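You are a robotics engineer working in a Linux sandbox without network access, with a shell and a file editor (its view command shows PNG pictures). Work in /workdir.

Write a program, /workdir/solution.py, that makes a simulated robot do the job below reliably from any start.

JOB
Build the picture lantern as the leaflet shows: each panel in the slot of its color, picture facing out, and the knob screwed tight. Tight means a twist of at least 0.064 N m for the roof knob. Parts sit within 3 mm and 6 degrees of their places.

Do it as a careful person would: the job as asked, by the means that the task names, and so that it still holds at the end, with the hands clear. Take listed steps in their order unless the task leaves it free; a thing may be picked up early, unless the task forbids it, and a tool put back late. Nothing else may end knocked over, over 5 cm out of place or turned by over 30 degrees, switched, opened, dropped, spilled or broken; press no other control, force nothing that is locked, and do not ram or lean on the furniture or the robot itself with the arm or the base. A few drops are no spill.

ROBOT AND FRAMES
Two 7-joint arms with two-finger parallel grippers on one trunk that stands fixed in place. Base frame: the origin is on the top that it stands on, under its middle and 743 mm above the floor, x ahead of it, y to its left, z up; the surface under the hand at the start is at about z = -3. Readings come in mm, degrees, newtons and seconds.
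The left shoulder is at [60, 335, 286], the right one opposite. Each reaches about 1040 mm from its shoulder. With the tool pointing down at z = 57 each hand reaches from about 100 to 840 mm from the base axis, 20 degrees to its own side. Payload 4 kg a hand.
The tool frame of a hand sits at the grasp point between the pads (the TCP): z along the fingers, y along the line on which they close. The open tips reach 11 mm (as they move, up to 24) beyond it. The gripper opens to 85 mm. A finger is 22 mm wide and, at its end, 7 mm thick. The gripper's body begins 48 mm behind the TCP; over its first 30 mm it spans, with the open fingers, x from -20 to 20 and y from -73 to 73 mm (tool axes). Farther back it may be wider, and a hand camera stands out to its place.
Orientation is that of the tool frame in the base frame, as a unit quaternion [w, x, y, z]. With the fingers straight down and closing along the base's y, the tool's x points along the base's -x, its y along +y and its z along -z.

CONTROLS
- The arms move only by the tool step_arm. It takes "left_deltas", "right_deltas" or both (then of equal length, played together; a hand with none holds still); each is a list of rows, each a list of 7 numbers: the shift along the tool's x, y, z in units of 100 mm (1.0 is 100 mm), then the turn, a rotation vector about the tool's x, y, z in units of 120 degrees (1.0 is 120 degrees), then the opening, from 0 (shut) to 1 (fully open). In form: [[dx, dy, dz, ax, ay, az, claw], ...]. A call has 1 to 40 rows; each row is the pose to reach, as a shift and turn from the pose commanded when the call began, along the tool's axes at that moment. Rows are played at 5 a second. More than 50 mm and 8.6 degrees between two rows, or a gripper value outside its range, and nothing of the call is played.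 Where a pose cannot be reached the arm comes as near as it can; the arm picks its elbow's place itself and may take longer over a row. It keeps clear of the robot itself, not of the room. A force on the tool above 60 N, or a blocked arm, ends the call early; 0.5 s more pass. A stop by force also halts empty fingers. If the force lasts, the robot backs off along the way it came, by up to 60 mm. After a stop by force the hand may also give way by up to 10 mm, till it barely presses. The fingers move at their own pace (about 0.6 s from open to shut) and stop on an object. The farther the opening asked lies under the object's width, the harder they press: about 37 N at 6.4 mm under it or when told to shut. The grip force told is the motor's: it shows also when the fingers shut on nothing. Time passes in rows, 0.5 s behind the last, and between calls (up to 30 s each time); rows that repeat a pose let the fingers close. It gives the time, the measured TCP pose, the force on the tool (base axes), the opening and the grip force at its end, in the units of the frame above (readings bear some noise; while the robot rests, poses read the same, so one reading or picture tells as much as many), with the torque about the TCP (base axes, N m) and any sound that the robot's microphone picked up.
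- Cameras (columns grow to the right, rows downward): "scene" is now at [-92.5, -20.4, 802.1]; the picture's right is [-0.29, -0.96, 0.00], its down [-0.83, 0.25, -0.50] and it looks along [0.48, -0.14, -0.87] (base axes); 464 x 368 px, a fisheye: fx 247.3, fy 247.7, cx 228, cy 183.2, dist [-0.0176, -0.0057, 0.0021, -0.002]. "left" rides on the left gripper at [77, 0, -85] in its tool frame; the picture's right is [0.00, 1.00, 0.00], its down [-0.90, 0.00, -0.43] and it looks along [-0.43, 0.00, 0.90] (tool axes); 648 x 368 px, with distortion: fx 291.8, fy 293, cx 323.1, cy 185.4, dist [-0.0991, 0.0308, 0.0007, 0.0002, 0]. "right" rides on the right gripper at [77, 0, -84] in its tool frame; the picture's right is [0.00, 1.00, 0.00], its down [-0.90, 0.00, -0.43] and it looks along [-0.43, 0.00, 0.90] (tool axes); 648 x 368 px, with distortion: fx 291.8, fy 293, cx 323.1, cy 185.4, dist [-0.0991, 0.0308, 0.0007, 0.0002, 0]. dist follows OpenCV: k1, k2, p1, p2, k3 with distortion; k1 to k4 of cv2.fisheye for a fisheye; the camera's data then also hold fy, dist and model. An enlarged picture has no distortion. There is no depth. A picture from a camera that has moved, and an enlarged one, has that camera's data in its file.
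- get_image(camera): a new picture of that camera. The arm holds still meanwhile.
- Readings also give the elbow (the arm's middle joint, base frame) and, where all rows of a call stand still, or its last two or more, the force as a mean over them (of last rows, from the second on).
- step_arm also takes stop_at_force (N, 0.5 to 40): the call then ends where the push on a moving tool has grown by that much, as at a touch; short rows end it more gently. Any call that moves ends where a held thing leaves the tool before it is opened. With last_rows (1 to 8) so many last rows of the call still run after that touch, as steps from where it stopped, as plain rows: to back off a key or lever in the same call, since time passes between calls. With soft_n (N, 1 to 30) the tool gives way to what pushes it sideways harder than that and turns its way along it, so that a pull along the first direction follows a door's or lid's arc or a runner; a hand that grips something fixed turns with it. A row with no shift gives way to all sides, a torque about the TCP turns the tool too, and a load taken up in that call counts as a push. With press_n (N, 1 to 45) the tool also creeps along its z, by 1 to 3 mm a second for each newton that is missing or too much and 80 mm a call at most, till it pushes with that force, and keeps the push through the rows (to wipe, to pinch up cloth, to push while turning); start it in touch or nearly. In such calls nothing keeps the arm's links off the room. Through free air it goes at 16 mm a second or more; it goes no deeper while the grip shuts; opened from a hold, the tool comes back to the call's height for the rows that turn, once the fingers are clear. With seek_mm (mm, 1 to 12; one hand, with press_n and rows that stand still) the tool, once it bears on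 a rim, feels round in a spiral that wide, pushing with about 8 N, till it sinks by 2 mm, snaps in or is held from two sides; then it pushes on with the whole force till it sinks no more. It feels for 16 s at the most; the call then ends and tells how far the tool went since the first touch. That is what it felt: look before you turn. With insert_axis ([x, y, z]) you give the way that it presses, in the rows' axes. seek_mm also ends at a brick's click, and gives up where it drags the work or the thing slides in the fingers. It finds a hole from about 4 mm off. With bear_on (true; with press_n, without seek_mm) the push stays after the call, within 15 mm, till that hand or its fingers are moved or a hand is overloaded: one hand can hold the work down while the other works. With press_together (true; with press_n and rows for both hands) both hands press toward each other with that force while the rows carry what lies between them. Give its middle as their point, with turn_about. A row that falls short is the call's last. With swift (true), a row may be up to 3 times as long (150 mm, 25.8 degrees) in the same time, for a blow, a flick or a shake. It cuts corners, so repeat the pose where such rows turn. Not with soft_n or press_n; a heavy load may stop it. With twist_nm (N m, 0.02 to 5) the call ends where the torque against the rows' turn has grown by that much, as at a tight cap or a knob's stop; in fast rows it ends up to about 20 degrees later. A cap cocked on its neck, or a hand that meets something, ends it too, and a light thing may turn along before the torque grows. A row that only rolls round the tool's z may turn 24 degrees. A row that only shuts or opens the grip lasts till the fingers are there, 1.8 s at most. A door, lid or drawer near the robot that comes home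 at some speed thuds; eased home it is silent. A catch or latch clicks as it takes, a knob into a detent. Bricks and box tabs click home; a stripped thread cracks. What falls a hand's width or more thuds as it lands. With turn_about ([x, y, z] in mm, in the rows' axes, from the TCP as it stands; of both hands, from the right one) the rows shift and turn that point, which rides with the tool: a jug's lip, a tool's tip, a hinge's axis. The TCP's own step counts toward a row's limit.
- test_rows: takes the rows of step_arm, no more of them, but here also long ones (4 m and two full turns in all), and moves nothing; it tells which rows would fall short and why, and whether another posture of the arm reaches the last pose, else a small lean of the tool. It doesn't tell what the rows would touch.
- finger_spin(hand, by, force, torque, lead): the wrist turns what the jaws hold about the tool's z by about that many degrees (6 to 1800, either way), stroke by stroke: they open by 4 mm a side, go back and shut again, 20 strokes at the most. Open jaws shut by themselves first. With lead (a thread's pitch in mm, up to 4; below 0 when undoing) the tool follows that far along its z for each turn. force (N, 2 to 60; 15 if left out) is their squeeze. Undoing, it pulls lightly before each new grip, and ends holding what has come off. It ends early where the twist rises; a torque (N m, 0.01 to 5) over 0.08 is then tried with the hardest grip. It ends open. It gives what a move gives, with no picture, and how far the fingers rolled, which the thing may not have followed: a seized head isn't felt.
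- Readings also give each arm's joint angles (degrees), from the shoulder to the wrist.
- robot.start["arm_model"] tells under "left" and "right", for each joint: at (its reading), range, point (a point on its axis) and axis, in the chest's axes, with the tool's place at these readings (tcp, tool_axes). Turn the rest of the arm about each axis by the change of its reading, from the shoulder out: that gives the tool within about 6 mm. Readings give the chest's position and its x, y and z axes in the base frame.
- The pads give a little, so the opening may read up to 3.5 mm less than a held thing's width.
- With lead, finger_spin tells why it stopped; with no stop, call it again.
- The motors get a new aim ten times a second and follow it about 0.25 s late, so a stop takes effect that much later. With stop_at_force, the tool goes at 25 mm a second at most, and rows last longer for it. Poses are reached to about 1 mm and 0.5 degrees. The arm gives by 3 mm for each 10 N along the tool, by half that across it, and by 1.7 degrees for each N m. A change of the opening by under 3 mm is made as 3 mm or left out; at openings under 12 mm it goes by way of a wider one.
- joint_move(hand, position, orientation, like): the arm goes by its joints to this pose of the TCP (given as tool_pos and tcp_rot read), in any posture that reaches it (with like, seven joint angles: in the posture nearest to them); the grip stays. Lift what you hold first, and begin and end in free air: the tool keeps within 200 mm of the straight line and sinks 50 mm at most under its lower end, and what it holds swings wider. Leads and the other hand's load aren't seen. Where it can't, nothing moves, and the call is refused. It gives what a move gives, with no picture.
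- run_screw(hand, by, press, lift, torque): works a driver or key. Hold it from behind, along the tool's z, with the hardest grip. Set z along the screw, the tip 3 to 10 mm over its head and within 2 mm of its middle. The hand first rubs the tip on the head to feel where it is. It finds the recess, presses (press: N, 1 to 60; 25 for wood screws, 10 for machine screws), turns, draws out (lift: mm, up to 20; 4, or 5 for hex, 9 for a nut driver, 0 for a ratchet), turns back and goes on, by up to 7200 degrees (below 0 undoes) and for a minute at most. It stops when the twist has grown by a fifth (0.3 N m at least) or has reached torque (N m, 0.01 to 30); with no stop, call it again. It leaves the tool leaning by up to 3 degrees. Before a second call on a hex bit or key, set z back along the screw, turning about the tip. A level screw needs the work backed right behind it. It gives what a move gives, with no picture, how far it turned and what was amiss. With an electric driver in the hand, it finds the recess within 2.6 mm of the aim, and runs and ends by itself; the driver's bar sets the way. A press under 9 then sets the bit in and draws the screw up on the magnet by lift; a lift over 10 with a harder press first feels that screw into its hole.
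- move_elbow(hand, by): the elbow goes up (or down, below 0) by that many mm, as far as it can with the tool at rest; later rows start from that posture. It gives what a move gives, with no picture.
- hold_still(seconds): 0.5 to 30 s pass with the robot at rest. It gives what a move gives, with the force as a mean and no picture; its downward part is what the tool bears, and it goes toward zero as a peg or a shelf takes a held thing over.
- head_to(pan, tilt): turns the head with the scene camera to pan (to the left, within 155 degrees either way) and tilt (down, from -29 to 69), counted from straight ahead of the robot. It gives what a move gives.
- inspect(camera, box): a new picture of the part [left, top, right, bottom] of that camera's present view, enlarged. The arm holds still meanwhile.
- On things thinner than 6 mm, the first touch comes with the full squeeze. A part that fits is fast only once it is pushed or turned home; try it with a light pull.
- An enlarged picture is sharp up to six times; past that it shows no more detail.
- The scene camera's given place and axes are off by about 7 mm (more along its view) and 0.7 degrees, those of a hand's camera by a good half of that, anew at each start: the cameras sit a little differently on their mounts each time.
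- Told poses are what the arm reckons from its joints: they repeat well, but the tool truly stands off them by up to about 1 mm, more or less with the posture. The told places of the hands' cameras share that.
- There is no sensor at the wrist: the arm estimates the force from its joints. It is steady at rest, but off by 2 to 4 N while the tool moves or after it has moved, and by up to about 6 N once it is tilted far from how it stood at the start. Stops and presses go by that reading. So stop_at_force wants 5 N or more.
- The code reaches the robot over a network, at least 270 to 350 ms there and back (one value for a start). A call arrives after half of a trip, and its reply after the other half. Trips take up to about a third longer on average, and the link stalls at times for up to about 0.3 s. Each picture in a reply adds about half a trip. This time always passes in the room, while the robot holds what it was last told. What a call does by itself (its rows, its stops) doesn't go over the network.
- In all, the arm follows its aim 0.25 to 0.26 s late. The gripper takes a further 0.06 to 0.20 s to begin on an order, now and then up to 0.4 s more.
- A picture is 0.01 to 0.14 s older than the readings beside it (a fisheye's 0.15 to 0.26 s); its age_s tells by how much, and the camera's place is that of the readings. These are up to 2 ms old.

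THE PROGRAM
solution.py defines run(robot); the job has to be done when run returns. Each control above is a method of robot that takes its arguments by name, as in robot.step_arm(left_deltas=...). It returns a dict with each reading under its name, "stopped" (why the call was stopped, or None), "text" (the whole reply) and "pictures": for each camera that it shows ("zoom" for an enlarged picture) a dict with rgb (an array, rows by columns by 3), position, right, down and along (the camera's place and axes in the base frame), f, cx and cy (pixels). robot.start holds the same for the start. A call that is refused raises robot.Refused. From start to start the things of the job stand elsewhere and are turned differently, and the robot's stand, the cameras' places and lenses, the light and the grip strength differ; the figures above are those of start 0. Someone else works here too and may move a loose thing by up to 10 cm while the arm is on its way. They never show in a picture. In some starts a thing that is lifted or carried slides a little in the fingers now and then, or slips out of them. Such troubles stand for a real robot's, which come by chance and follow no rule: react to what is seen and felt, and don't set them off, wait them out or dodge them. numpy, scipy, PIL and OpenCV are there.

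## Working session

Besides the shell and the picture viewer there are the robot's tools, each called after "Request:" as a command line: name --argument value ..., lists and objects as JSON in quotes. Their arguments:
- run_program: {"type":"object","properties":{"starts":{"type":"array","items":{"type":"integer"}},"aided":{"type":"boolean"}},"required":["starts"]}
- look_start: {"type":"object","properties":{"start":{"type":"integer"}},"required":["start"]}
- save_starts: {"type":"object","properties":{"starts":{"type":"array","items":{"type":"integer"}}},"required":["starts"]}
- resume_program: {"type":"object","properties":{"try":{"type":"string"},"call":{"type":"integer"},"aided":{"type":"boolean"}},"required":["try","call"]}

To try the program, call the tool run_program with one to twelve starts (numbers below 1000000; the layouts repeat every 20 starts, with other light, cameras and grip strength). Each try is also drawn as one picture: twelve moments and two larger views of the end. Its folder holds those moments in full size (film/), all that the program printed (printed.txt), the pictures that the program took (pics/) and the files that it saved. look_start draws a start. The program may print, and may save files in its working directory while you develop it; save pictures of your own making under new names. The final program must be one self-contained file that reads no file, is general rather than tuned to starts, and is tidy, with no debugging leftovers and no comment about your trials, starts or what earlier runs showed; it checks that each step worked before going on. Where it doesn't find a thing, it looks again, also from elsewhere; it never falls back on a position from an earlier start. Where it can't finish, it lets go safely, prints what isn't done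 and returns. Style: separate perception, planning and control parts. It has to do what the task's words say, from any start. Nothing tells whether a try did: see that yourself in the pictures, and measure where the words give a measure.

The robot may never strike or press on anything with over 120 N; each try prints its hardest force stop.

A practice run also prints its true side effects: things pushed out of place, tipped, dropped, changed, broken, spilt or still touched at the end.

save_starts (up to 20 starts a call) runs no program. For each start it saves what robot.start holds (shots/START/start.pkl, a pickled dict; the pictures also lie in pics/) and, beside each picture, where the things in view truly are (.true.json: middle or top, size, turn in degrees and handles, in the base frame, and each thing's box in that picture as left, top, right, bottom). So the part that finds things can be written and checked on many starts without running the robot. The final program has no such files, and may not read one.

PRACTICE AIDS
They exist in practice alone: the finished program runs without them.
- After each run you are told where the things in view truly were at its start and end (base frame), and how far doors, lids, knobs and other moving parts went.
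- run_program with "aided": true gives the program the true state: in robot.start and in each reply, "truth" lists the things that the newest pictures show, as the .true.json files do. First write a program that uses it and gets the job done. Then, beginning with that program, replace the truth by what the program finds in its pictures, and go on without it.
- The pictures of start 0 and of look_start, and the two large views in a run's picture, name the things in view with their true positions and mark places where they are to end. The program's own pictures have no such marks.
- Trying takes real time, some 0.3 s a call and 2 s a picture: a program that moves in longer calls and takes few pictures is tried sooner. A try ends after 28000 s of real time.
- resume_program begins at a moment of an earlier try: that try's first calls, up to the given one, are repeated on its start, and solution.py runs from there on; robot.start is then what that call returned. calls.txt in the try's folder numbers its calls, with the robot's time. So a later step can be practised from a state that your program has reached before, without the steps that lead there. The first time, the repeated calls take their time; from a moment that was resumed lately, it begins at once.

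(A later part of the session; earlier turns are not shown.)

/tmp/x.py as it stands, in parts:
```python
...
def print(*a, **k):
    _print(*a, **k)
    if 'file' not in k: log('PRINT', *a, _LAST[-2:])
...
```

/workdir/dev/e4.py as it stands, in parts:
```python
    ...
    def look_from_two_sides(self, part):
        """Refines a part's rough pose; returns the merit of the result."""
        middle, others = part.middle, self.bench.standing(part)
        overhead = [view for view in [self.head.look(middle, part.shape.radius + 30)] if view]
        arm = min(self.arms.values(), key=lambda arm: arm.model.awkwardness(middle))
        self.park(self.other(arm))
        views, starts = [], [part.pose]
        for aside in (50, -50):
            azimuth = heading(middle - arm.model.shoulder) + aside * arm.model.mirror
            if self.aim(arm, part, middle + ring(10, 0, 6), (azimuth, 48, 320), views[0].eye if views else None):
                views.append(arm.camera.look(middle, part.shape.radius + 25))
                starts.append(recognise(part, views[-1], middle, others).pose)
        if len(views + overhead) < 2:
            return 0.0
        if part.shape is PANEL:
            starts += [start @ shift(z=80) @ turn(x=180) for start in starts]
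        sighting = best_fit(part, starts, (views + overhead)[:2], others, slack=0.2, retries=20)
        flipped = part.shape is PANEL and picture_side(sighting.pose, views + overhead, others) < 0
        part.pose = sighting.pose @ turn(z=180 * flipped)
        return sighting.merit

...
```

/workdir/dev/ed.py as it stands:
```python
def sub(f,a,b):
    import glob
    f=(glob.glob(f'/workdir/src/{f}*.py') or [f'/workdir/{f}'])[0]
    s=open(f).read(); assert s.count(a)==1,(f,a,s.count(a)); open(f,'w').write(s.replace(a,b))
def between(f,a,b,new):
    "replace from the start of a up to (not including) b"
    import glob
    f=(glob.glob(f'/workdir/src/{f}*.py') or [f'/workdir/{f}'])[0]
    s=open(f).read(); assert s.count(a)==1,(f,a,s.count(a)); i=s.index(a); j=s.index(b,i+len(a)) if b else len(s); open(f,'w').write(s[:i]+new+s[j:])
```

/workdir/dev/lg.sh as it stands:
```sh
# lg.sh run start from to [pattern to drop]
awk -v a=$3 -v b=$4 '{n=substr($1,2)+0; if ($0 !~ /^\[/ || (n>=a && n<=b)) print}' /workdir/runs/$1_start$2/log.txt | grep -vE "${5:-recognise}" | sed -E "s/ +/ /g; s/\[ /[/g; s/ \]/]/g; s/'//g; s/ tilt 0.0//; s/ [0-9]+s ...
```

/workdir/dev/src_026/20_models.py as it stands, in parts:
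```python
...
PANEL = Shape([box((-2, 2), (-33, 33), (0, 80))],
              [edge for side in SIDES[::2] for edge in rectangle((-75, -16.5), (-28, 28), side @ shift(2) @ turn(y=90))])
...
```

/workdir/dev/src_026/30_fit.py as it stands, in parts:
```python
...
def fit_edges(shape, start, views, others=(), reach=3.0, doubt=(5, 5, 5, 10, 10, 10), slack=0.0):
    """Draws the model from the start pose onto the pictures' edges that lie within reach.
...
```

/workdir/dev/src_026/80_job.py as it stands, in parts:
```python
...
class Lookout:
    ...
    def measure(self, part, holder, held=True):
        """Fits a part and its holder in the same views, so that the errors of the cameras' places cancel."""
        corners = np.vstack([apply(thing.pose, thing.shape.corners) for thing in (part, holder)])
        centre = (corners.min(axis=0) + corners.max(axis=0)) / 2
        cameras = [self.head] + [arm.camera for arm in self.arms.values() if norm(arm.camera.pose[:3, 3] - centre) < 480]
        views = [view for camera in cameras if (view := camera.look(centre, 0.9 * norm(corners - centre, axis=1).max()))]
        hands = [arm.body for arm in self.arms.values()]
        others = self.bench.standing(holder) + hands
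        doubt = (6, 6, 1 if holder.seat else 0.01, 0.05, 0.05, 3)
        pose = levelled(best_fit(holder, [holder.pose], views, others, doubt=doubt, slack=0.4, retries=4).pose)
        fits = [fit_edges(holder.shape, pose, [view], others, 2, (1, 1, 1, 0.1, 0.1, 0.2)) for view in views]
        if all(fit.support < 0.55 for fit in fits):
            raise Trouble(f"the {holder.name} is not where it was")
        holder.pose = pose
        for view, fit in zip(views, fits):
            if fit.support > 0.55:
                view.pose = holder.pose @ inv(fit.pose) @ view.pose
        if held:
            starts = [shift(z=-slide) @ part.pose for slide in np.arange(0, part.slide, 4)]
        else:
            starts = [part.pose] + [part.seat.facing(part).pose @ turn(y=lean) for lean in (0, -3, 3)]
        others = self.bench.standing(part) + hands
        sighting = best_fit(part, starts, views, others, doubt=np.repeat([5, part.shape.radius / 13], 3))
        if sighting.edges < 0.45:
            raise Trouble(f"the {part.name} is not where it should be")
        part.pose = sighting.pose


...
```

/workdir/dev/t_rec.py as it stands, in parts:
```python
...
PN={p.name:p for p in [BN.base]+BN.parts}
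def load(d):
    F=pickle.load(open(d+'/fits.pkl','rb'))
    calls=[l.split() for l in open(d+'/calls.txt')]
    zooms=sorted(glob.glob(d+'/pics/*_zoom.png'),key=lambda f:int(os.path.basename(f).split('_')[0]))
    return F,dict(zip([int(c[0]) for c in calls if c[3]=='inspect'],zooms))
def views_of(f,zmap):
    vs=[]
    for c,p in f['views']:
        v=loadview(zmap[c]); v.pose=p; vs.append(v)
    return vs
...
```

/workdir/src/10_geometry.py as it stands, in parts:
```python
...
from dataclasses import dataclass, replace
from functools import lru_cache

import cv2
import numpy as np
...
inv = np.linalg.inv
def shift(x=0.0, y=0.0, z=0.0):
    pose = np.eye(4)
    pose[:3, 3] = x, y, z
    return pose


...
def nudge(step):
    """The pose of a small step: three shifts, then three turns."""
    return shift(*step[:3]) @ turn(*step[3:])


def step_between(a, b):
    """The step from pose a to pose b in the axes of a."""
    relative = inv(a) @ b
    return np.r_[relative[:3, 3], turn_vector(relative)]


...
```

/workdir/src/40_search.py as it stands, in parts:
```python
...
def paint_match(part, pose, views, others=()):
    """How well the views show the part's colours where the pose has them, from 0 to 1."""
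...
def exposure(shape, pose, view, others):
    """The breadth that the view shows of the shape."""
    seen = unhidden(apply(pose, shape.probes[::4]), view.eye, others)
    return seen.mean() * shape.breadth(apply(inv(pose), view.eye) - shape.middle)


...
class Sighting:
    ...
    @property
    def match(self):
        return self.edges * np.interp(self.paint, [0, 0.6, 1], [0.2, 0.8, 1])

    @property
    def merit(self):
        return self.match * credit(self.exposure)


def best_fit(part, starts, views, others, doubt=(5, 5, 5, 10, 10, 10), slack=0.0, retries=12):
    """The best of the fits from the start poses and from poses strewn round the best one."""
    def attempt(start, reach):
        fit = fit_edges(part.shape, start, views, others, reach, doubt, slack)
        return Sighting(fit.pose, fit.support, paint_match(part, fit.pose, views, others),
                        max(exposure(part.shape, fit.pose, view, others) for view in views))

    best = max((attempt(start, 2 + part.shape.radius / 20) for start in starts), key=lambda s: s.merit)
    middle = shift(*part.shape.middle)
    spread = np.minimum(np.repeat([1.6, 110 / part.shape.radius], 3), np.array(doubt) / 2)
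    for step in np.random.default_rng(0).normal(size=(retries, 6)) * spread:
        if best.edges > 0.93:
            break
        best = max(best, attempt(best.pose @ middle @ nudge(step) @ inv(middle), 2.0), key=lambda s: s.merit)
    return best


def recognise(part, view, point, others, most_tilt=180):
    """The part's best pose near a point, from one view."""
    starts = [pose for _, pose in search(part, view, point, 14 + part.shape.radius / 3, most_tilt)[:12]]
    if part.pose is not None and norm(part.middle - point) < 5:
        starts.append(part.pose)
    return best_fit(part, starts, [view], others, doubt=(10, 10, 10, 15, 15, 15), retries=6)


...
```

View /workdir/dev/v.png

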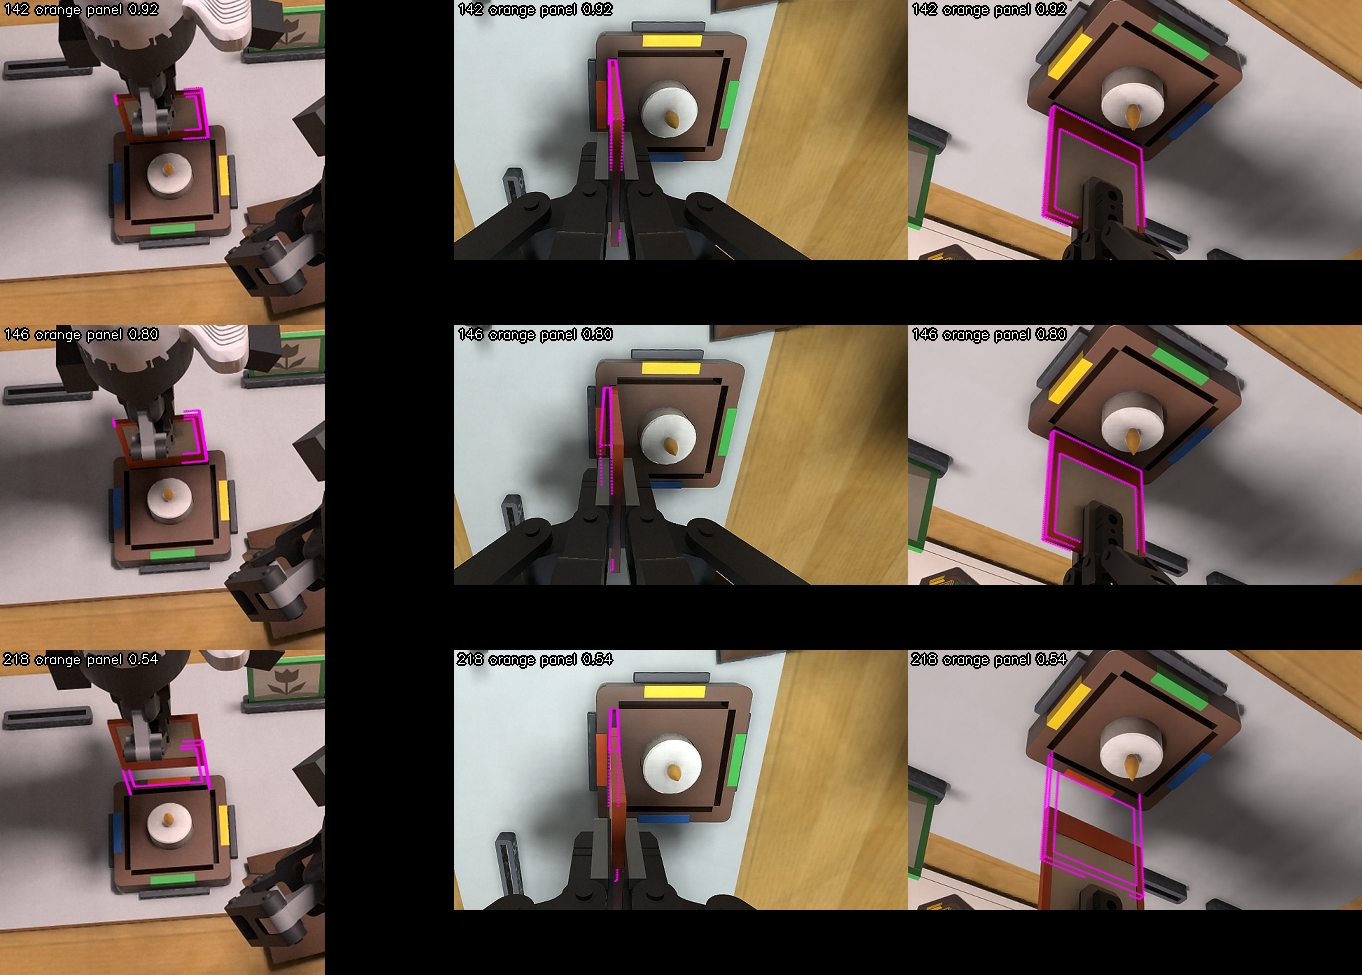

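```bash
cd /workdir/dev; cat > e6.py <<'E'
from ed import *
between('40','''def best_fit(''','''def recognise(''','''def best_fit(part, starts, views, others, doubt=(5, 5, 5, 10, 10, 10), slack=0.0, retries=12, by="match"):
    """The best of the fits from the start poses and from poses strewn round the best one."""
    def attempt(start, reach):
        fit = fit_edges(part.shape, start, views, others, reach, doubt, slack)
        return Sighting(fit.pose, fit.support, paint_match(part, fit.pose, views, others),
                        max(exposure(part.shape, fit.pose, view, others) for view in views))

    best = max((attempt(start, 2 + part.shape.radius / 20) for start in starts), key=attrgetter(by))
    middle = shift(*part.shape.middle)
    spread = np.minimum(np.repeat([1.6, 110 / part.shape.radius], 3), np.array(doubt) / 2)
    for step in np.random.default_rng(0).normal(size=(retries, 6)) * spread:
        if best.edges > 0.93:
            break
        best = max(best, attempt(best.pose @ middle @ nudge(step) @ inv(middle), 2.0), key=attrgetter(by))
    return best


''')
sub('40','doubt=(10, 10, 10, 15, 15, 15), retries=6)','doubt=(10, 10, 10, 15, 15, 15), retries=6, by="merit")')
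sub('40','''    def match(self):
''','''    def match(self):
        """Ranks poses that lie close together."""
''')
sub('40','''    def merit(self):
''','''    def merit(self):
        """Ranks poses that may differ in every way."""
''')
sub('10','from functools import lru_cache\n','from functools import lru_cache\nfrom operator import attrgetter\n')
sub('80','slack=0.2, retries=20)','slack=0.2, retries=20, by="merit")')
sub('80','np.arange(0, part.slide, 4)','np.arange(-8, part.slide, 4)')
E
python3 e6.py; cd ..; for a in "47 303 364" "57 293 372" "44 341 380"; do echo "--- $a"; sh dev/lg.sh 027 $a "recognise|travel|follow_base|PRINT|roof|guide" | sed 's/step_arm stopped in//' | cut -c1-135; done; python3 - <<'E'
import sys; sys.argv=['x','/workdir/src']
exec(open('/workdir/dev/t_rec.py').read())
F,z=load('/workdir/runs/027_start46')
for c in (146,150,158):
    f=[f for f in F if f['call']==c][-1]; oth=[(eval(n),q) for n,q in f['others']]; vs=views_of(f,z); p=PN[f['part']]
    s=best_fit(p,[shift(z=k)@f['starts'][0] for k in (8,4)]+f['starts'],vs,oth,**f['kw'])
    print(c,step_between(f['pose'],s.pose),round(s.edges,2),round(s.paint,2),round(s.exposure,2),'old',round(f['edges'],2),round(max(exposure(PANEL,f['pose'],v,oth) for v in vs),2))
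E
```

```text
--- 47 303 364
[303] === transfer knob
[308] examine knob [186. -278.9 -5.6] yaw 110.0 tilt 1.2 0.75/1.00 
[309] trouble: the left hand has no clear way
[315] confirm [186.3 -279.8 -4.5] yaw 109.5 tilt 1.0 0.83/0.92 
[319] opening 16 15.6 [186.8 -279.6 21.5] [-0.5, -0.6, -0.6]
[320] opening 34 33.7 [186.8 -279.6 21.5] [-0.5, -0.6, -0.5]
[320] trouble: the left hand did not get hold of the knob
[325] MOVED? knob 0.29/0.00 
[332] locate knob [141. -317.8 4.7] yaw 103.0 tilt 2.7
[346] === transfer knob
[351] examine knob [145.4 -322.3 -5.6] yaw 78.1 tilt 0.2 0.86/1.00 
[351] plan left final False c11.0 w 25.5 33.5 pitch 30 leans 30 30 to base [227.5 -187.3 4.1] yaw 29.5
[353] confirm [146. -321.8 -5.2] yaw 78.0 tilt 0.8 0.84/1.00 
[356] opening 16 25.7 [153.7 -314.9 21.8] [-1.1, -2.7, 2.9]
[359] STOP  row 7 (left hand): touch
[360] opening 37 36.7 [237.1 -188.9 29.9] [-1.5, -3.2, 1.6]
--- 57 293 372
[293] === transfer knob
[299] examine knob [134.4 -230.2 7.4] yaw -93.0 tilt 89.6 0.94/0.94 
[299] plan left final False c9.3 w 25.5 47.5 pitch 45 leans 45 33 to base [257.3 -225.6 8.7] yaw 134.8 tilt 12.0
[302] confirm [135.2 -230.6 8.1] yaw -92.0 tilt 89.8 0.95/0.86 
[305] opening 16 25.7 [159.2 -231. 22.5] [0.6, 0.5, 1.8]
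[308] STOP  row 7 (left hand): touch
[309] opening 37 36.7 [252.5 -218. 33.1] [-0.8, -1.0, -0.1]
[314] MOVED? knob 0.49/0.66 
[315] locate knob [261.9 -229.2 4.1] yaw 18.0 tilt 36.7
[325] === transfer knob
[332] examine knob [257.1 -224.5 3.1] yaw -14.2 tilt 0.5 0.97/0.96 
[334] confirm [257.4 -225. 4.4] yaw -14.1 tilt 0.8 0.91/0.89 
[336] opening 16 15.1 [257.3 -225.8 31.] [-0.2, -0.1, 0.6]
[337] opening 48 48.1 [257.3 -225.7 30.9] [-0.2, -0.1, 0.5]
[337] trouble: the left hand did not get hold of the knob
[342] MOVED? knob 0.04/0.00 
[349] locate knob [328.6 -191.5 6.6] yaw 126.0 tilt 10.5
[360] === transfer knob
[365] examine knob [331.3 -193.7 3.9] yaw 55.0 tilt 0.7 0.93/0.94 
[367] confirm [331.3 -193.7 4.] yaw 55.1 tilt 0.5 0.93/0.98 
[369] opening 16 25.7 [331.2 -194.1 30.1] [-0.1, -1.6, 3.2]
--- 44 341 380
[341] === transfer knob
[347] examine knob [207. -132.7 3.8] yaw -39.9 tilt 22.0 0.90/0.84 
[349] trouble: the knob has moved
[353] MOVED? knob 0.17/0.09 
[360] locate knob [156.9 -85.7 13.5] yaw -40.4 tilt 43.7
[370] === transfer knob
[375] examine knob [159.7 -86.1 -1.1] yaw 39.2 tilt 2.3 0.85/0.97 
[380] confirm [159. -86.1 0.1] yaw 38.8 tilt 0.5 0.87/0.95 
146 [-0. -0.  0. -0. -0.  0.] 0.8 0.82 1.1 old 0.8 1.1
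150 [ 0.01  0.04 -0.02  0.04  0.01 -0.02] 0.79 0.79 1.12 old 0.79 1.12
158 [ 0.48  0.17 19.87  0.25 -0.56 -0.19] 0.92 0.84 1.1 old 0.72 1.01
```

```bash
cd /workdir; ls; wc -l src/*; cat dev/mk.sh; ls runs | tail -12
```

```text
__pycache__
dev
log.txt
pics
runs
shots
solution.py
src
start0
  218 src/10_geometry.py
   59 src/20_models.py
  103 src/25_parts.py
  143 src/30_fit.py
  185 src/40_search.py
   46 src/50_camera.py
  111 src/60_reach.py
  250 src/65_grasp.py
  126 src/70_control.py
  412 src/80_job.py
 1653 total
cd /workdir; cat src/*.py "$@" > solution.py; python -m py_compile solution.py && wc -l solution.py
026_start37
026_start38
027_start21
027_start40
027_start42
027_start43
027_start44
027_start45
027_start46
027_start47
027_start49
027_start57
```

```bash
cd /workdir; cat src/10_geometry.py src/20_models.py src/25_parts.py
```

```text
"""Builds the picture lantern: tea light, four panels, roof and knob, in the leaflet's order.

Lengths are in mm and angles in degrees. A pose is a 4 x 4 matrix in the robot's base frame.
The file has six parts: geometry, models, perception, planning, control and the job itself.
"""
import itertools
from contextlib import suppress
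from dataclasses import dataclass, replace
from functools import lru_cache
from operator import attrgetter

import cv2
import numpy as np
from scipy.optimize import least_squares
from scipy.spatial import ConvexHull
from scipy.spatial.transform import Rotation

# ======================================================================================
# Geometry
# ======================================================================================

UP = np.array([0.0, 0.0, 1.0])
norm = np.linalg.norm
inv = np.linalg.inv


def shift(x=0.0, y=0.0, z=0.0):
    pose = np.eye(4)
    pose[:3, 3] = x, y, z
    return pose


def turn(x=0.0, y=0.0, z=0.0):
    """The turn by a rotation vector."""
    pose = np.eye(4)
    pose[:3, :3] = cv2.Rodrigues(np.radians([x, y, z]))[0]
    return pose


def turn_vector(pose):
    return Rotation.from_matrix(pose[:3, :3]).as_rotvec(degrees=True)


def apply(pose, points):
    return np.asarray(points, float) @ pose[:3, :3].T + pose[:3, 3]


def placed(pose, position):
    """The same orientation at another position."""
    return shift(*(position - pose[:3, 3])) @ pose


def nudge(step):
    """The pose of a small step: three shifts, then three turns."""
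    return shift(*step[:3]) @ turn(*step[3:])


def step_between(a, b):
    """The step from pose a to pose b in the axes of a."""
    relative = inv(a) @ b
    return np.r_[relative[:3, 3], turn_vector(relative)]


def gap(a, b):
    """Distance and angle between two poses."""
    step = step_between(a, b)
    return norm(step[:3]), norm(step[3:])


def unit(vector):
    return vector / (norm(vector, axis=-1, keepdims=True) + 1e-12)


def angle(a, b):
    return np.degrees(np.arctan2(norm(np.cross(a, b)), np.dot(a, b)))


def swing(a, b):
    """The shortest turn that takes direction a to direction b."""
    return turn(*unit(np.cross(a, b)) * angle(a, b))


def heading(vector):
    return np.degrees(np.arctan2(vector[..., 1], vector[..., 0]))


def zenith(vector):
    return np.degrees(np.arctan2(norm(vector[..., :2], axis=-1), vector[..., 2]))


def tilt(pose):
    return zenith(pose[..., :3, 2])


def levelled(pose):
    return shift(*pose[:3, 3]) @ turn(z=heading(pose[:3, 0]))


def wrap(degrees):
    return (degrees + 180) % 360 - 180


class Solid:
    """A convex body: its face planes, and its edges with the normals of the faces beside them."""

    def __init__(self, corners):
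        self.corners = np.asarray(corners, float)
        hull = ConvexHull(self.corners)
        self.planes = np.unique(hull.equations.round(5) + 0.0, axis=0)
        self.edges = []
        for face, neighbours in enumerate(hull.neighbors):
            for opposite, other in enumerate(neighbours):
                normals = hull.equations[[face, other], :3]
                if face < other and normals[0] @ normals[1] < 0.99999:
                    ends = self.corners[np.delete(hull.simplices[face], opposite)]
                    self.edges.append((*ends, *normals))

    def distance(self, points):
        """Signed distance of points; it errs on the low side beside edges."""
        return (points @ self.planes[:, :3].T + self.planes[:, 3]).max(axis=1)

    def hides(self, points, eye, margin):
        """Whether the body, grown by the margin, cuts the lines from the points to an eye outside it."""
        start = points @ self.planes[:, :3].T + self.planes[:, 3] - margin
        end = self.planes[:, :3] @ eye + self.planes[:, 3] - margin
        crossing = start / (start - end + 1e-12)
        enters = np.where(start > 0, crossing, 0).max(axis=1)
        leaves = np.where(end > 0, crossing, 1).min(axis=1)
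        return (enters < leaves) & ~((start > 0) & (end > 0)).any(axis=1) & (end > 0).any()


def box(xs, ys, zs, pose=np.eye(4)):
    return Solid(apply(pose, list(itertools.product(xs, ys, zs))))


def ring(radius, z, sides):
    angles = 2 * np.pi * (np.arange(sides) + 0.5) / sides
    return np.c_[radius * np.cos(angles), radius * np.sin(angles), np.full(sides, z)]


def rings(sides, *profile):
    return np.vstack([ring(radius, z, sides) for radius, z in profile])


def lathe(profile, sides):
    """A body of regular polygons, from (corner radius, height) pairs."""
    return Solid(rings(sides, *profile))


def square(profile):
    """A body of squares, from (half width, height) pairs."""
    return lathe([(half * np.sqrt(2), z) for half, z in profile], 4)


def rounded_plate(half_x, half_y, radius, zs):
    corner = np.vstack([ring(radius / np.cos(np.pi / 32), z, 32) @ turn(z=180 / 32)[:3, :3] for z in zs])
    middles = itertools.product((radius - half_x, half_x - radius), (radius - half_y, half_y - radius), [0])
    return Solid(np.vstack([corner + middle for middle in middles]).round(6))


def outline(corners, normal):
    """Edges drawn round a patch or an opening in a face."""
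    return [(a, b, normal, normal) for a, b in zip(corners, np.roll(corners, -1, axis=0))]


def rectangle(xs, ys, pose):
    corners = [(xs[i], ys[j], 0) for i, j in ((0, 0), (1, 0), (1, 1), (0, 1))]
    return outline(apply(pose, corners), pose[:3, 2])


class Shape:
    """Convex bodies and drawn outlines, with points spread along all their edges."""

    def __init__(self, solids, outlines=(), spacing=1.5):
        self.solids = solids
        corners = np.vstack([solid.corners for solid in solids])
        hull = ConvexHull(corners)
        self.corners = corners[hull.vertices]
        self.facets = np.cross(*np.diff(corners[hull.simplices.T], axis=0)) / 2
        self.middle = (corners.min(axis=0) + corners.max(axis=0)) / 2
        self.radius = norm(corners - self.middle, axis=1).max()
        a, b, first, second = np.array([e for s in solids for e in s.edges] + list(outlines)).swapaxes(0, 1)
        counts = np.maximum(1, np.round(norm(b - a, axis=1) / spacing)).astype(int)
        edge = np.repeat(np.arange(len(a)), counts)
        along = np.concatenate([(np.arange(n) + 0.5) / n for n in counts])
        self.points = a[edge] + (b - a)[edge] * along[:, None]
        self.tangents = unit(b - a)[edge]
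        self.normals = np.stack([first[edge], second[edge]])
        self.probes = np.vstack([corners, self.points[:: max(1, round(4 / spacing))]])
        bend = (first * second).sum(axis=1)[edge]
        self.crisp = (bend < np.cos(np.radians(35))) | (bend > 0.999995)

    def distance(self, points):
        return np.min([solid.distance(points) for solid in self.solids], axis=0)

    def hides(self, points, eye, margin):
        return np.any([solid.hides(points, eye, margin) for solid in self.solids], axis=0)

    def breadth(self, directions):
        """The area that it shows in a direction, in squared radii."""
        return abs(unit(directions) @ self.facets.T).sum(axis=-1) / (2 * self.radius**2)

    def visible(self, eye):
        """Indices of the points on the creases, outlines and silhouettes that the eye sees."""
        facing = (self.normals * (eye - self.points)).sum(axis=2) > 0
        shown = np.flatnonzero((facing[0] != facing[1]) | (facing[0] & self.crisp))
        return shown[~self.hides(self.points[shown], eye, -0.05)]


def clearance(shape, pose, bodies, enough=30.0):
    """The least distance from a shape to the (shape, pose) bodies, as far as it is under enough."""
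    least = enough
    for other, place in bodies:
        relative = inv(place) @ pose
        if other.distance(apply(relative, [shape.middle]))[0] < shape.radius + least:
            least = min(least, other.distance(apply(relative, shape.probes)).min(),
                        shape.distance(apply(inv(relative), other.probes)).min())
    return least


# ======================================================================================
# Models: the kit and the robot
# ======================================================================================
# Every part has its origin in the middle of its foot and z up. A panel's picture faces its +x.
# The board carries the base; in their common frame x points from the base to the racks.

BASE_TOP = 18.0
SIDES = [turn(z=90 * k) for k in range(4)]
SLOTS = {"orange": SIDES[0], "blue": SIDES[1], "yellow": SIDES[3], "green": SIDES[2]}  # in the leaflet's order
BASE = Shape(
    [rounded_plate(47, 47, 6.4, (0, BASE_TOP))] + [box((40.6, 47.4), (-18, 18), (11, 18.3), side) for side in SIDES],
    outline(ring(18.6, BASE_TOP, 64), UP)
    + [edge for side in SIDES for edge in rectangle((33.85, 38.2), (-33.2, 33.2), side @ shift(z=BASE_TOP))])
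JIG = Shape([box((47.5, 52.5), (-28, 28), (0, 6), side) for side in SIDES], spacing=4)
RACK = Shape([rounded_plate(6.6, 37.6, 3, (0, 10))], rectangle((-2.6, 2.6), (-33.6, 33.6), shift(z=10)))
RACKS = [shift(120, y) for y in (-210, -105, 105, 210)]
BOARD = Shape([box((-70, 170), (-270, 270), (-8, 0))], spacing=8)
FIXTURES = Shape(BOARD.solids + BASE.solids + [Solid(apply(rack, RACK.corners)) for rack in RACKS], spacing=4)
PANEL = Shape([box((-2, 2), (-33, 33), (0, 80))],
              [edge for side in SIDES[::2] for edge in rectangle((-75, -16.5), (-28, 28), side @ shift(2) @ turn(y=90))])
LIGHT = Shape([lathe([(18, 0), (18, 18.3)], 48), lathe([(2.6, 18.3), (4.4, 24.5), (2.9, 31.3), (0.6, 37)], 16)])
ROOF = Shape([square([(29.5, 0), (33.5, 6), (33.5, 9)]), square([(46, 9), (46, 12), (12.7, 29.4)]),
              square([(12.7, 29), (12.7, 44.8)]), lathe([(3.9, 44.8), (3.9, 52), (2.9, 53)], 16)])
KNOB = Shape([lathe([(13, 0), (13, 11.5), (11.3, 17.4), (5.7, 22.7), (0.3, 23.7)], 12)],
             outline(ring(4.3, 0, 16), -UP), spacing=0.8)
THREAD_LENGTH, THREAD_PITCH = 7.6, 1.25
KNOB_TORQUE = 0.13  # N m; about twice what the job asks for

TABLE = Shape([box((-700, 700), (-900, 900), (-60, -8))], spacing=200)
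# Room that is left to whatever stands behind and beside the board.
VERGE = Shape([Solid([(x, y, z) for y in (-450, 450) for x, z in ((176, -8), (335, 272), (700, 272), (700, -8))]),
               box((50, 400), (305, 700), (-8, 115)), box((40, 400), (-700, -300), (-8, 55))], spacing=60)

STAND = Shape([lathe([(54, -10), (54, 70)], 12), box((-115, 82), (-24, 24), (65, 118)),
               Solid(np.vstack([ring(24, 110, 8), ring(24, 700, 8) - [110, 0, 0]]))]
              + [Solid(np.vstack([ring(66, z, 12) + [60, y, 0] for z in (-10, 760)])) for y in (-332, 332)], spacing=12)
DOWN = turn(y=180)
HANDS = {"left": 1, "right": -1}


def finger_reach(opening):
    """How far the finger tips stand out beyond the TCP."""
    return float(np.interp(opening, [12, 25, 35, 47, 64, 75, 85], [24.6, 24.3, 23.5, 22.0, 18.3, 15.2, 11.5]))


@lru_cache(maxsize=None)
def gripper(opening):
    """The hand in its tool frame, at an opening in whole mm."""
    half, tip = opening / 2, finger_reach(opening)
    solids = [box((-20, 20), (-40, 40), (-85, -48)), box((-52, 92), (-22, 22), (-130, -76)),
              box((0, 76), (-46, 46), (-153, -127)), lathe([(42, -78), (42, -200), (52, -350)], 8)]
    for side in SIDES[::2]:
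        links = [(x, y, z) for x in (-20, 20) for y, z in ((half + 1, tip - 40), (half + 24, tip - 40),
                                                             (half + 31, tip - 50), (5, -80), (66, -80), (66, -62))]
        solids += [box((-11, 11), (half, half + 7.5), (tip - 40, tip), side),
                   box((-8, 8), (half + 7, half + 15), (tip - 42, tip - 7), side), Solid(apply(side, links))]
    return Shape(solids, spacing=4)


@dataclass(eq=False)
class Part:
    name: str
    shape: Shape
    paint: dict  # for each colour, the most telling first, points inside the part that show it
    folds: int  # how often it looks the same in one turn about z; 0 if it is round
    seat: "Place" = None
    pose: np.ndarray = None  # where it was last seen

    @property
    def body(self):
        return self.shape, self.pose

    @property
    def middle(self):
        return apply(self.pose, self.shape.middle)

    @property
    def slide(self):
        """How far it can sink in the fingers before it falls."""
        return min(0.7 * self.shape.radius, 34)


@dataclass
class Place:
    """Where a part is to stand: a pose in the frame of its holder, and how deep it goes into that."""
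    holder: Part
    offset: np.ndarray
    depth: float = 0.0
    final: bool = False  # whether the part is to stay there

    @property
    def pose(self):
        return self.holder.pose @ self.offset

    def moved(self, step):
        return replace(self, offset=self.offset @ step)

    def turned(self, degrees):
        return self.moved(turn(z=degrees))

    def facing(self, part):
        """This place in the one of its right turns that is nearest to the part's."""
        degrees = heading((inv(self.pose) @ part.pose)[:3, 0])
        step = {0: 0.01, 4: 90}.get(part.folds, 360)
        return self.turned(step * round(degrees / step))

    def misfit(self, part):
        """How far the part's foot is beside and above this place, and by how much the part is turned from it."""
        step = step_between(self.facing(part).pose, part.pose)
        return norm(step[:2]), step[2], norm(step[3:])

    def holds(self, part):
        beside, above, turned = self.misfit(part)
        return beside < 2.4 and -4 < above < 2.1 and turned < 5


class Bench:
    """The kit, and what is known of where its parts are."""

    def __init__(self):
        mark = np.linspace((43.8, -14, 17.5), (43.8, 14, 17.5), 6)
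        marks = {colour: apply(side, mark) for colour, side in SLOTS.items()}
        corners = [(0, -30.5, 13), (0, 30.5, 13), (0, 30.5, 77.5), (0, -30.5, 77.5), (0, -30.5, 13)]
        frame = np.vstack([np.linspace(a, b, 6, endpoint=False) for a, b in itertools.pairwise(corners)])
        pane = apply(shift(z=46) @ turn(y=90), ring(22, 0, 12))
        self.base = base = Part("base", BASE, marks | {"brown": ring(27, 17, 12)}, 1)
        self.light = Part("tea light", LIGHT, {"amber": rings(4, (1.5, 24), (1.5, 28)), "white": rings(10, (14, 5), (14, 15))},
                          0, Place(base, shift(z=13), 5, True))
        self.panels = [Part(f"{colour} panel", PANEL, {colour: frame, "beige": pane}, 2,
                            Place(base, side @ shift(36, 0, 4), 14, True)) for colour, side in SLOTS.items()]
        self.roof = Part("roof", ROOF, {"brown": rings(8, (44, 10), (32, 15), (12, 36))},
                         4, Place(base, shift(z=75), 9, True))
        self.knob = Part("knob", KNOB, {"amber": rings(7, (10, 3), (10, 12), (5, 19))},
                         0, Place(self.roof, shift(z=45.4), THREAD_LENGTH, True))
        self.parts = [self.light, *self.panels, self.roof, self.knob]
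        self.board_turn = np.eye(4)

    @property
    def board(self):
        return self.base.pose @ self.board_turn

    def racks(self):
        return [Part("rack", RACK, {}, 2, pose=self.board @ rack) for rack in RACKS]

    def standing(self, *without):
        """The bodies that can hide something."""
        things = [self.base, *self.parts, *self.racks()] if self.base.pose is not None else []
        return [(STAND, np.eye(4))] + [thing.body for thing in things if thing.pose is not None and not any(
            thing is other or (thing.name == other.name and gap(thing.pose, other.pose)[0] < 30) for other in without)]

    def obstacles(self, *without):
        return self.standing(*without) + self.ground

    @property
    def ground(self):
        return [(shape, self.board) for shape in (TABLE, BOARD, JIG)]

    @property
    def verge(self):
        return [(VERGE, self.board)]
```

```bash
cd /workdir; cat src/30_fit.py
```

```text
# ======================================================================================
# Perception: fitting the models to pictures
# ======================================================================================

OPPONENT = np.array([[0.33, 0.34, 0.33], [0.9, -0.9, 0.0], [0.45, 0.45, -0.9]], np.float32)
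EDGE_CONTRAST = 2.5


class View:
    """An enlarged, undistorted picture and the pose of its camera."""

    def __init__(self, picture, correction=np.eye(4)):
        self.rgb = np.asarray(picture["rgb"], np.float32)
        self.focal = picture["f"]
        self.centre = np.array([picture["cx"], picture["cy"]], float)
        self.told = camera_pose(picture)
        self.pose = self.told @ correction
        self.tones = cv2.GaussianBlur(self.rgb, (0, 0), 0.7) @ OPPONENT.T

    @property
    def eye(self):
        return self.pose[:3, 3]

    def project(self, points):
        local = (points - self.eye) @ self.pose[:3, :3]
        return self.centre + self.focal * local[..., :2] / np.maximum(local[..., 2:], 1.0)

    def ray(self, pixel):
        return unit(self.pose[:3, :3] @ np.r_[(pixel - self.centre) / self.focal, 1])

    def scale(self, point):
        """Pixels per mm at a point."""
        return self.focal / max((point - self.eye) @ self.pose[:3, 2], 1.0)

    def contains(self, pixels, border=3):
        return ((pixels > border) & (pixels < np.array(self.rgb.shape[1::-1]) - 1 - border)).all(axis=-1)


def camera_pose(picture):
    pose = shift(*picture["position"])
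    pose[:3, :3] = Rotation.from_matrix(np.c_[picture["right"], picture["down"], picture["along"]]).as_matrix()
    return pose


def sample(image, pixels):
    flat = pixels.reshape(len(pixels), -1, 2).astype(np.float32)
    values = cv2.remap(image, flat, None, cv2.INTER_LINEAR, borderMode=cv2.BORDER_REPLICATE)
    return values.reshape(pixels.shape[:-1] + image.shape[2:])


def unhidden(points, eye, others, margin=1.0):
    """Whether the eye sees each point past the other (shape, pose) bodies."""
    seen = np.ones(len(points), bool)
    for shape, pose in others:
        towards, middle = unit(points - eye), apply(pose, shape.middle) - eye
        near = seen & (norm(np.cross(towards, middle), axis=1) < shape.radius + 2 * margin)
        if near.any():
            back = inv(pose)
            local = apply(back, points[near] - 2.5 * margin * towards[near])
            seen[near] = ~shape.hides(local, apply(back, eye), margin)
    return seen


def seen_edges(shape, pose, view, others, most=400):
    """The shape's edge points in view: model points, their pixels and their normals in the picture."""
    index = shape.visible(apply(inv(pose), view.eye))
    index = index[view.contains(view.project(apply(pose, shape.points[index])))]
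    index = index[:: len(index) // most + 1]
    index = index[unhidden(apply(pose, shape.points[index]), view.eye, others)]
    points = shape.points[index]
    pixels = view.project(apply(pose, points))
    along = unit(view.project(apply(pose, points + 0.1 * shape.tangents[index])) - pixels)
    return points, pixels, along[:, ::-1] * [1, -1]


class EdgeMatches:
    """For each edge point of a model, the strongest picture edges that cross its normal."""

    def __init__(self, view, points, pixels, normals, reach):
        self.view, self.points, self.pixels, self.normals = view, points, pixels, normals
        across = np.arange(-int(reach) - 3, int(reach) + 4)
        line = pixels[:, None] + across[None, :, None] * normals[:, None]
        tangents = (normals[:, ::-1] * [-1, 1])[:, None]
        profile = np.mean([sample(view.tones, line + k * tangents) for k in (-3, -1.5, 0, 1.5, 3)], axis=0)
        slope = norm(profile[:, 2:] - profile[:, :-2], axis=2) / 2
        before, peak, after = slope[:, :-2], slope[:, 1:-1], slope[:, 2:]
        offsets = across[2:-2] + (after - before) / np.maximum(4 * peak - 2 * before - 2 * after, 1e-6)
        peak = np.where((peak > before) & (peak >= after), peak, 0)
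        best = np.argsort(-peak, axis=1)[:, :4]
        self.offsets = np.take_along_axis(offsets, best, axis=1).clip(-99, 99)
        contrast = np.take_along_axis(peak, best, axis=1)
        self.clarity = contrast**2 / (contrast**2 + EDGE_CONTRAST**2)
        self.weights = self.clarity * (0.4 + np.sqrt(np.minimum(contrast, 25) / 25))

    def travel(self, pose):
        """How far the points lie along their normals at this pose."""
        return ((self.view.project(apply(pose, self.points)) - self.pixels) * self.normals).sum(axis=1)

    def equations(self, pose, blur):
        """Normal equations for the step that draws the points to the picture edges near them."""
        now = self.travel(pose)
        misses = self.offsets - now[:, None]
        pull = self.weights * np.exp(-0.5 * (misses / blur) ** 2)
        pull /= pull.sum(axis=1, keepdims=True) + 0.25
        slopes = np.stack([(self.travel(pose @ nudge(step)) - now) / 0.01 for step in 0.01 * np.eye(6)], axis=1)
        trust = 0.1 / blur**2
        return trust * slopes.T @ (slopes * pull.sum(axis=1)[:, None]), trust * slopes.T @ (pull * misses).sum(axis=1)

    def support(self, pose, blur):
        misses = self.offsets - self.travel(pose)[:, None]
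        return (self.clarity * np.exp(-0.5 * (misses / blur) ** 4)).max(axis=1)


@dataclass
class Fit:
    pose: np.ndarray
    support: float  # the share of the model's edges that the pictures show


def fit_edges(shape, start, views, others=(), reach=3.0, doubt=(5, 5, 5, 10, 10, 10), slack=0.0):
    """Draws the model from the start pose onto the pictures' edges that lie within reach.

    doubt: how far the start may be off along and about its axes; slack: how far the views may disagree.
    """
    pose, stiffness = start, np.diag(1 / np.square(doubt))
    scales = [view.scale(apply(start, shape.middle)) for view in views]
    for spread in (*np.geomspace(reach / 2, 0.2, 4), 0.0):
        stage = []
        for view, scale in zip(views, scales):
            edges = seen_edges(shape, pose, view, others)
            blur = max(0.7, max(spread, slack) * scale)
            if len(edges[0]) >= 8:
                stage.append((EdgeMatches(view, *edges, 2.5 * blur + 1), blur, max(1.3, (0.22 + slack) * scale)))
        if not stage:
            return Fit(start, 0.0)
        for _ in range(4):
            systems = [matches.equations(pose, blur) for matches, blur, _ in stage]
            matrix = stiffness + sum(system[0] for system in systems)
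            vector = stiffness @ step_between(pose, start) + sum(system[1] for system in systems)
            pose = pose @ nudge(np.linalg.solve(matrix, vector))
    return Fit(pose, float(np.concatenate([matches.support(pose, width) for matches, _, width in stage]).mean()))
```

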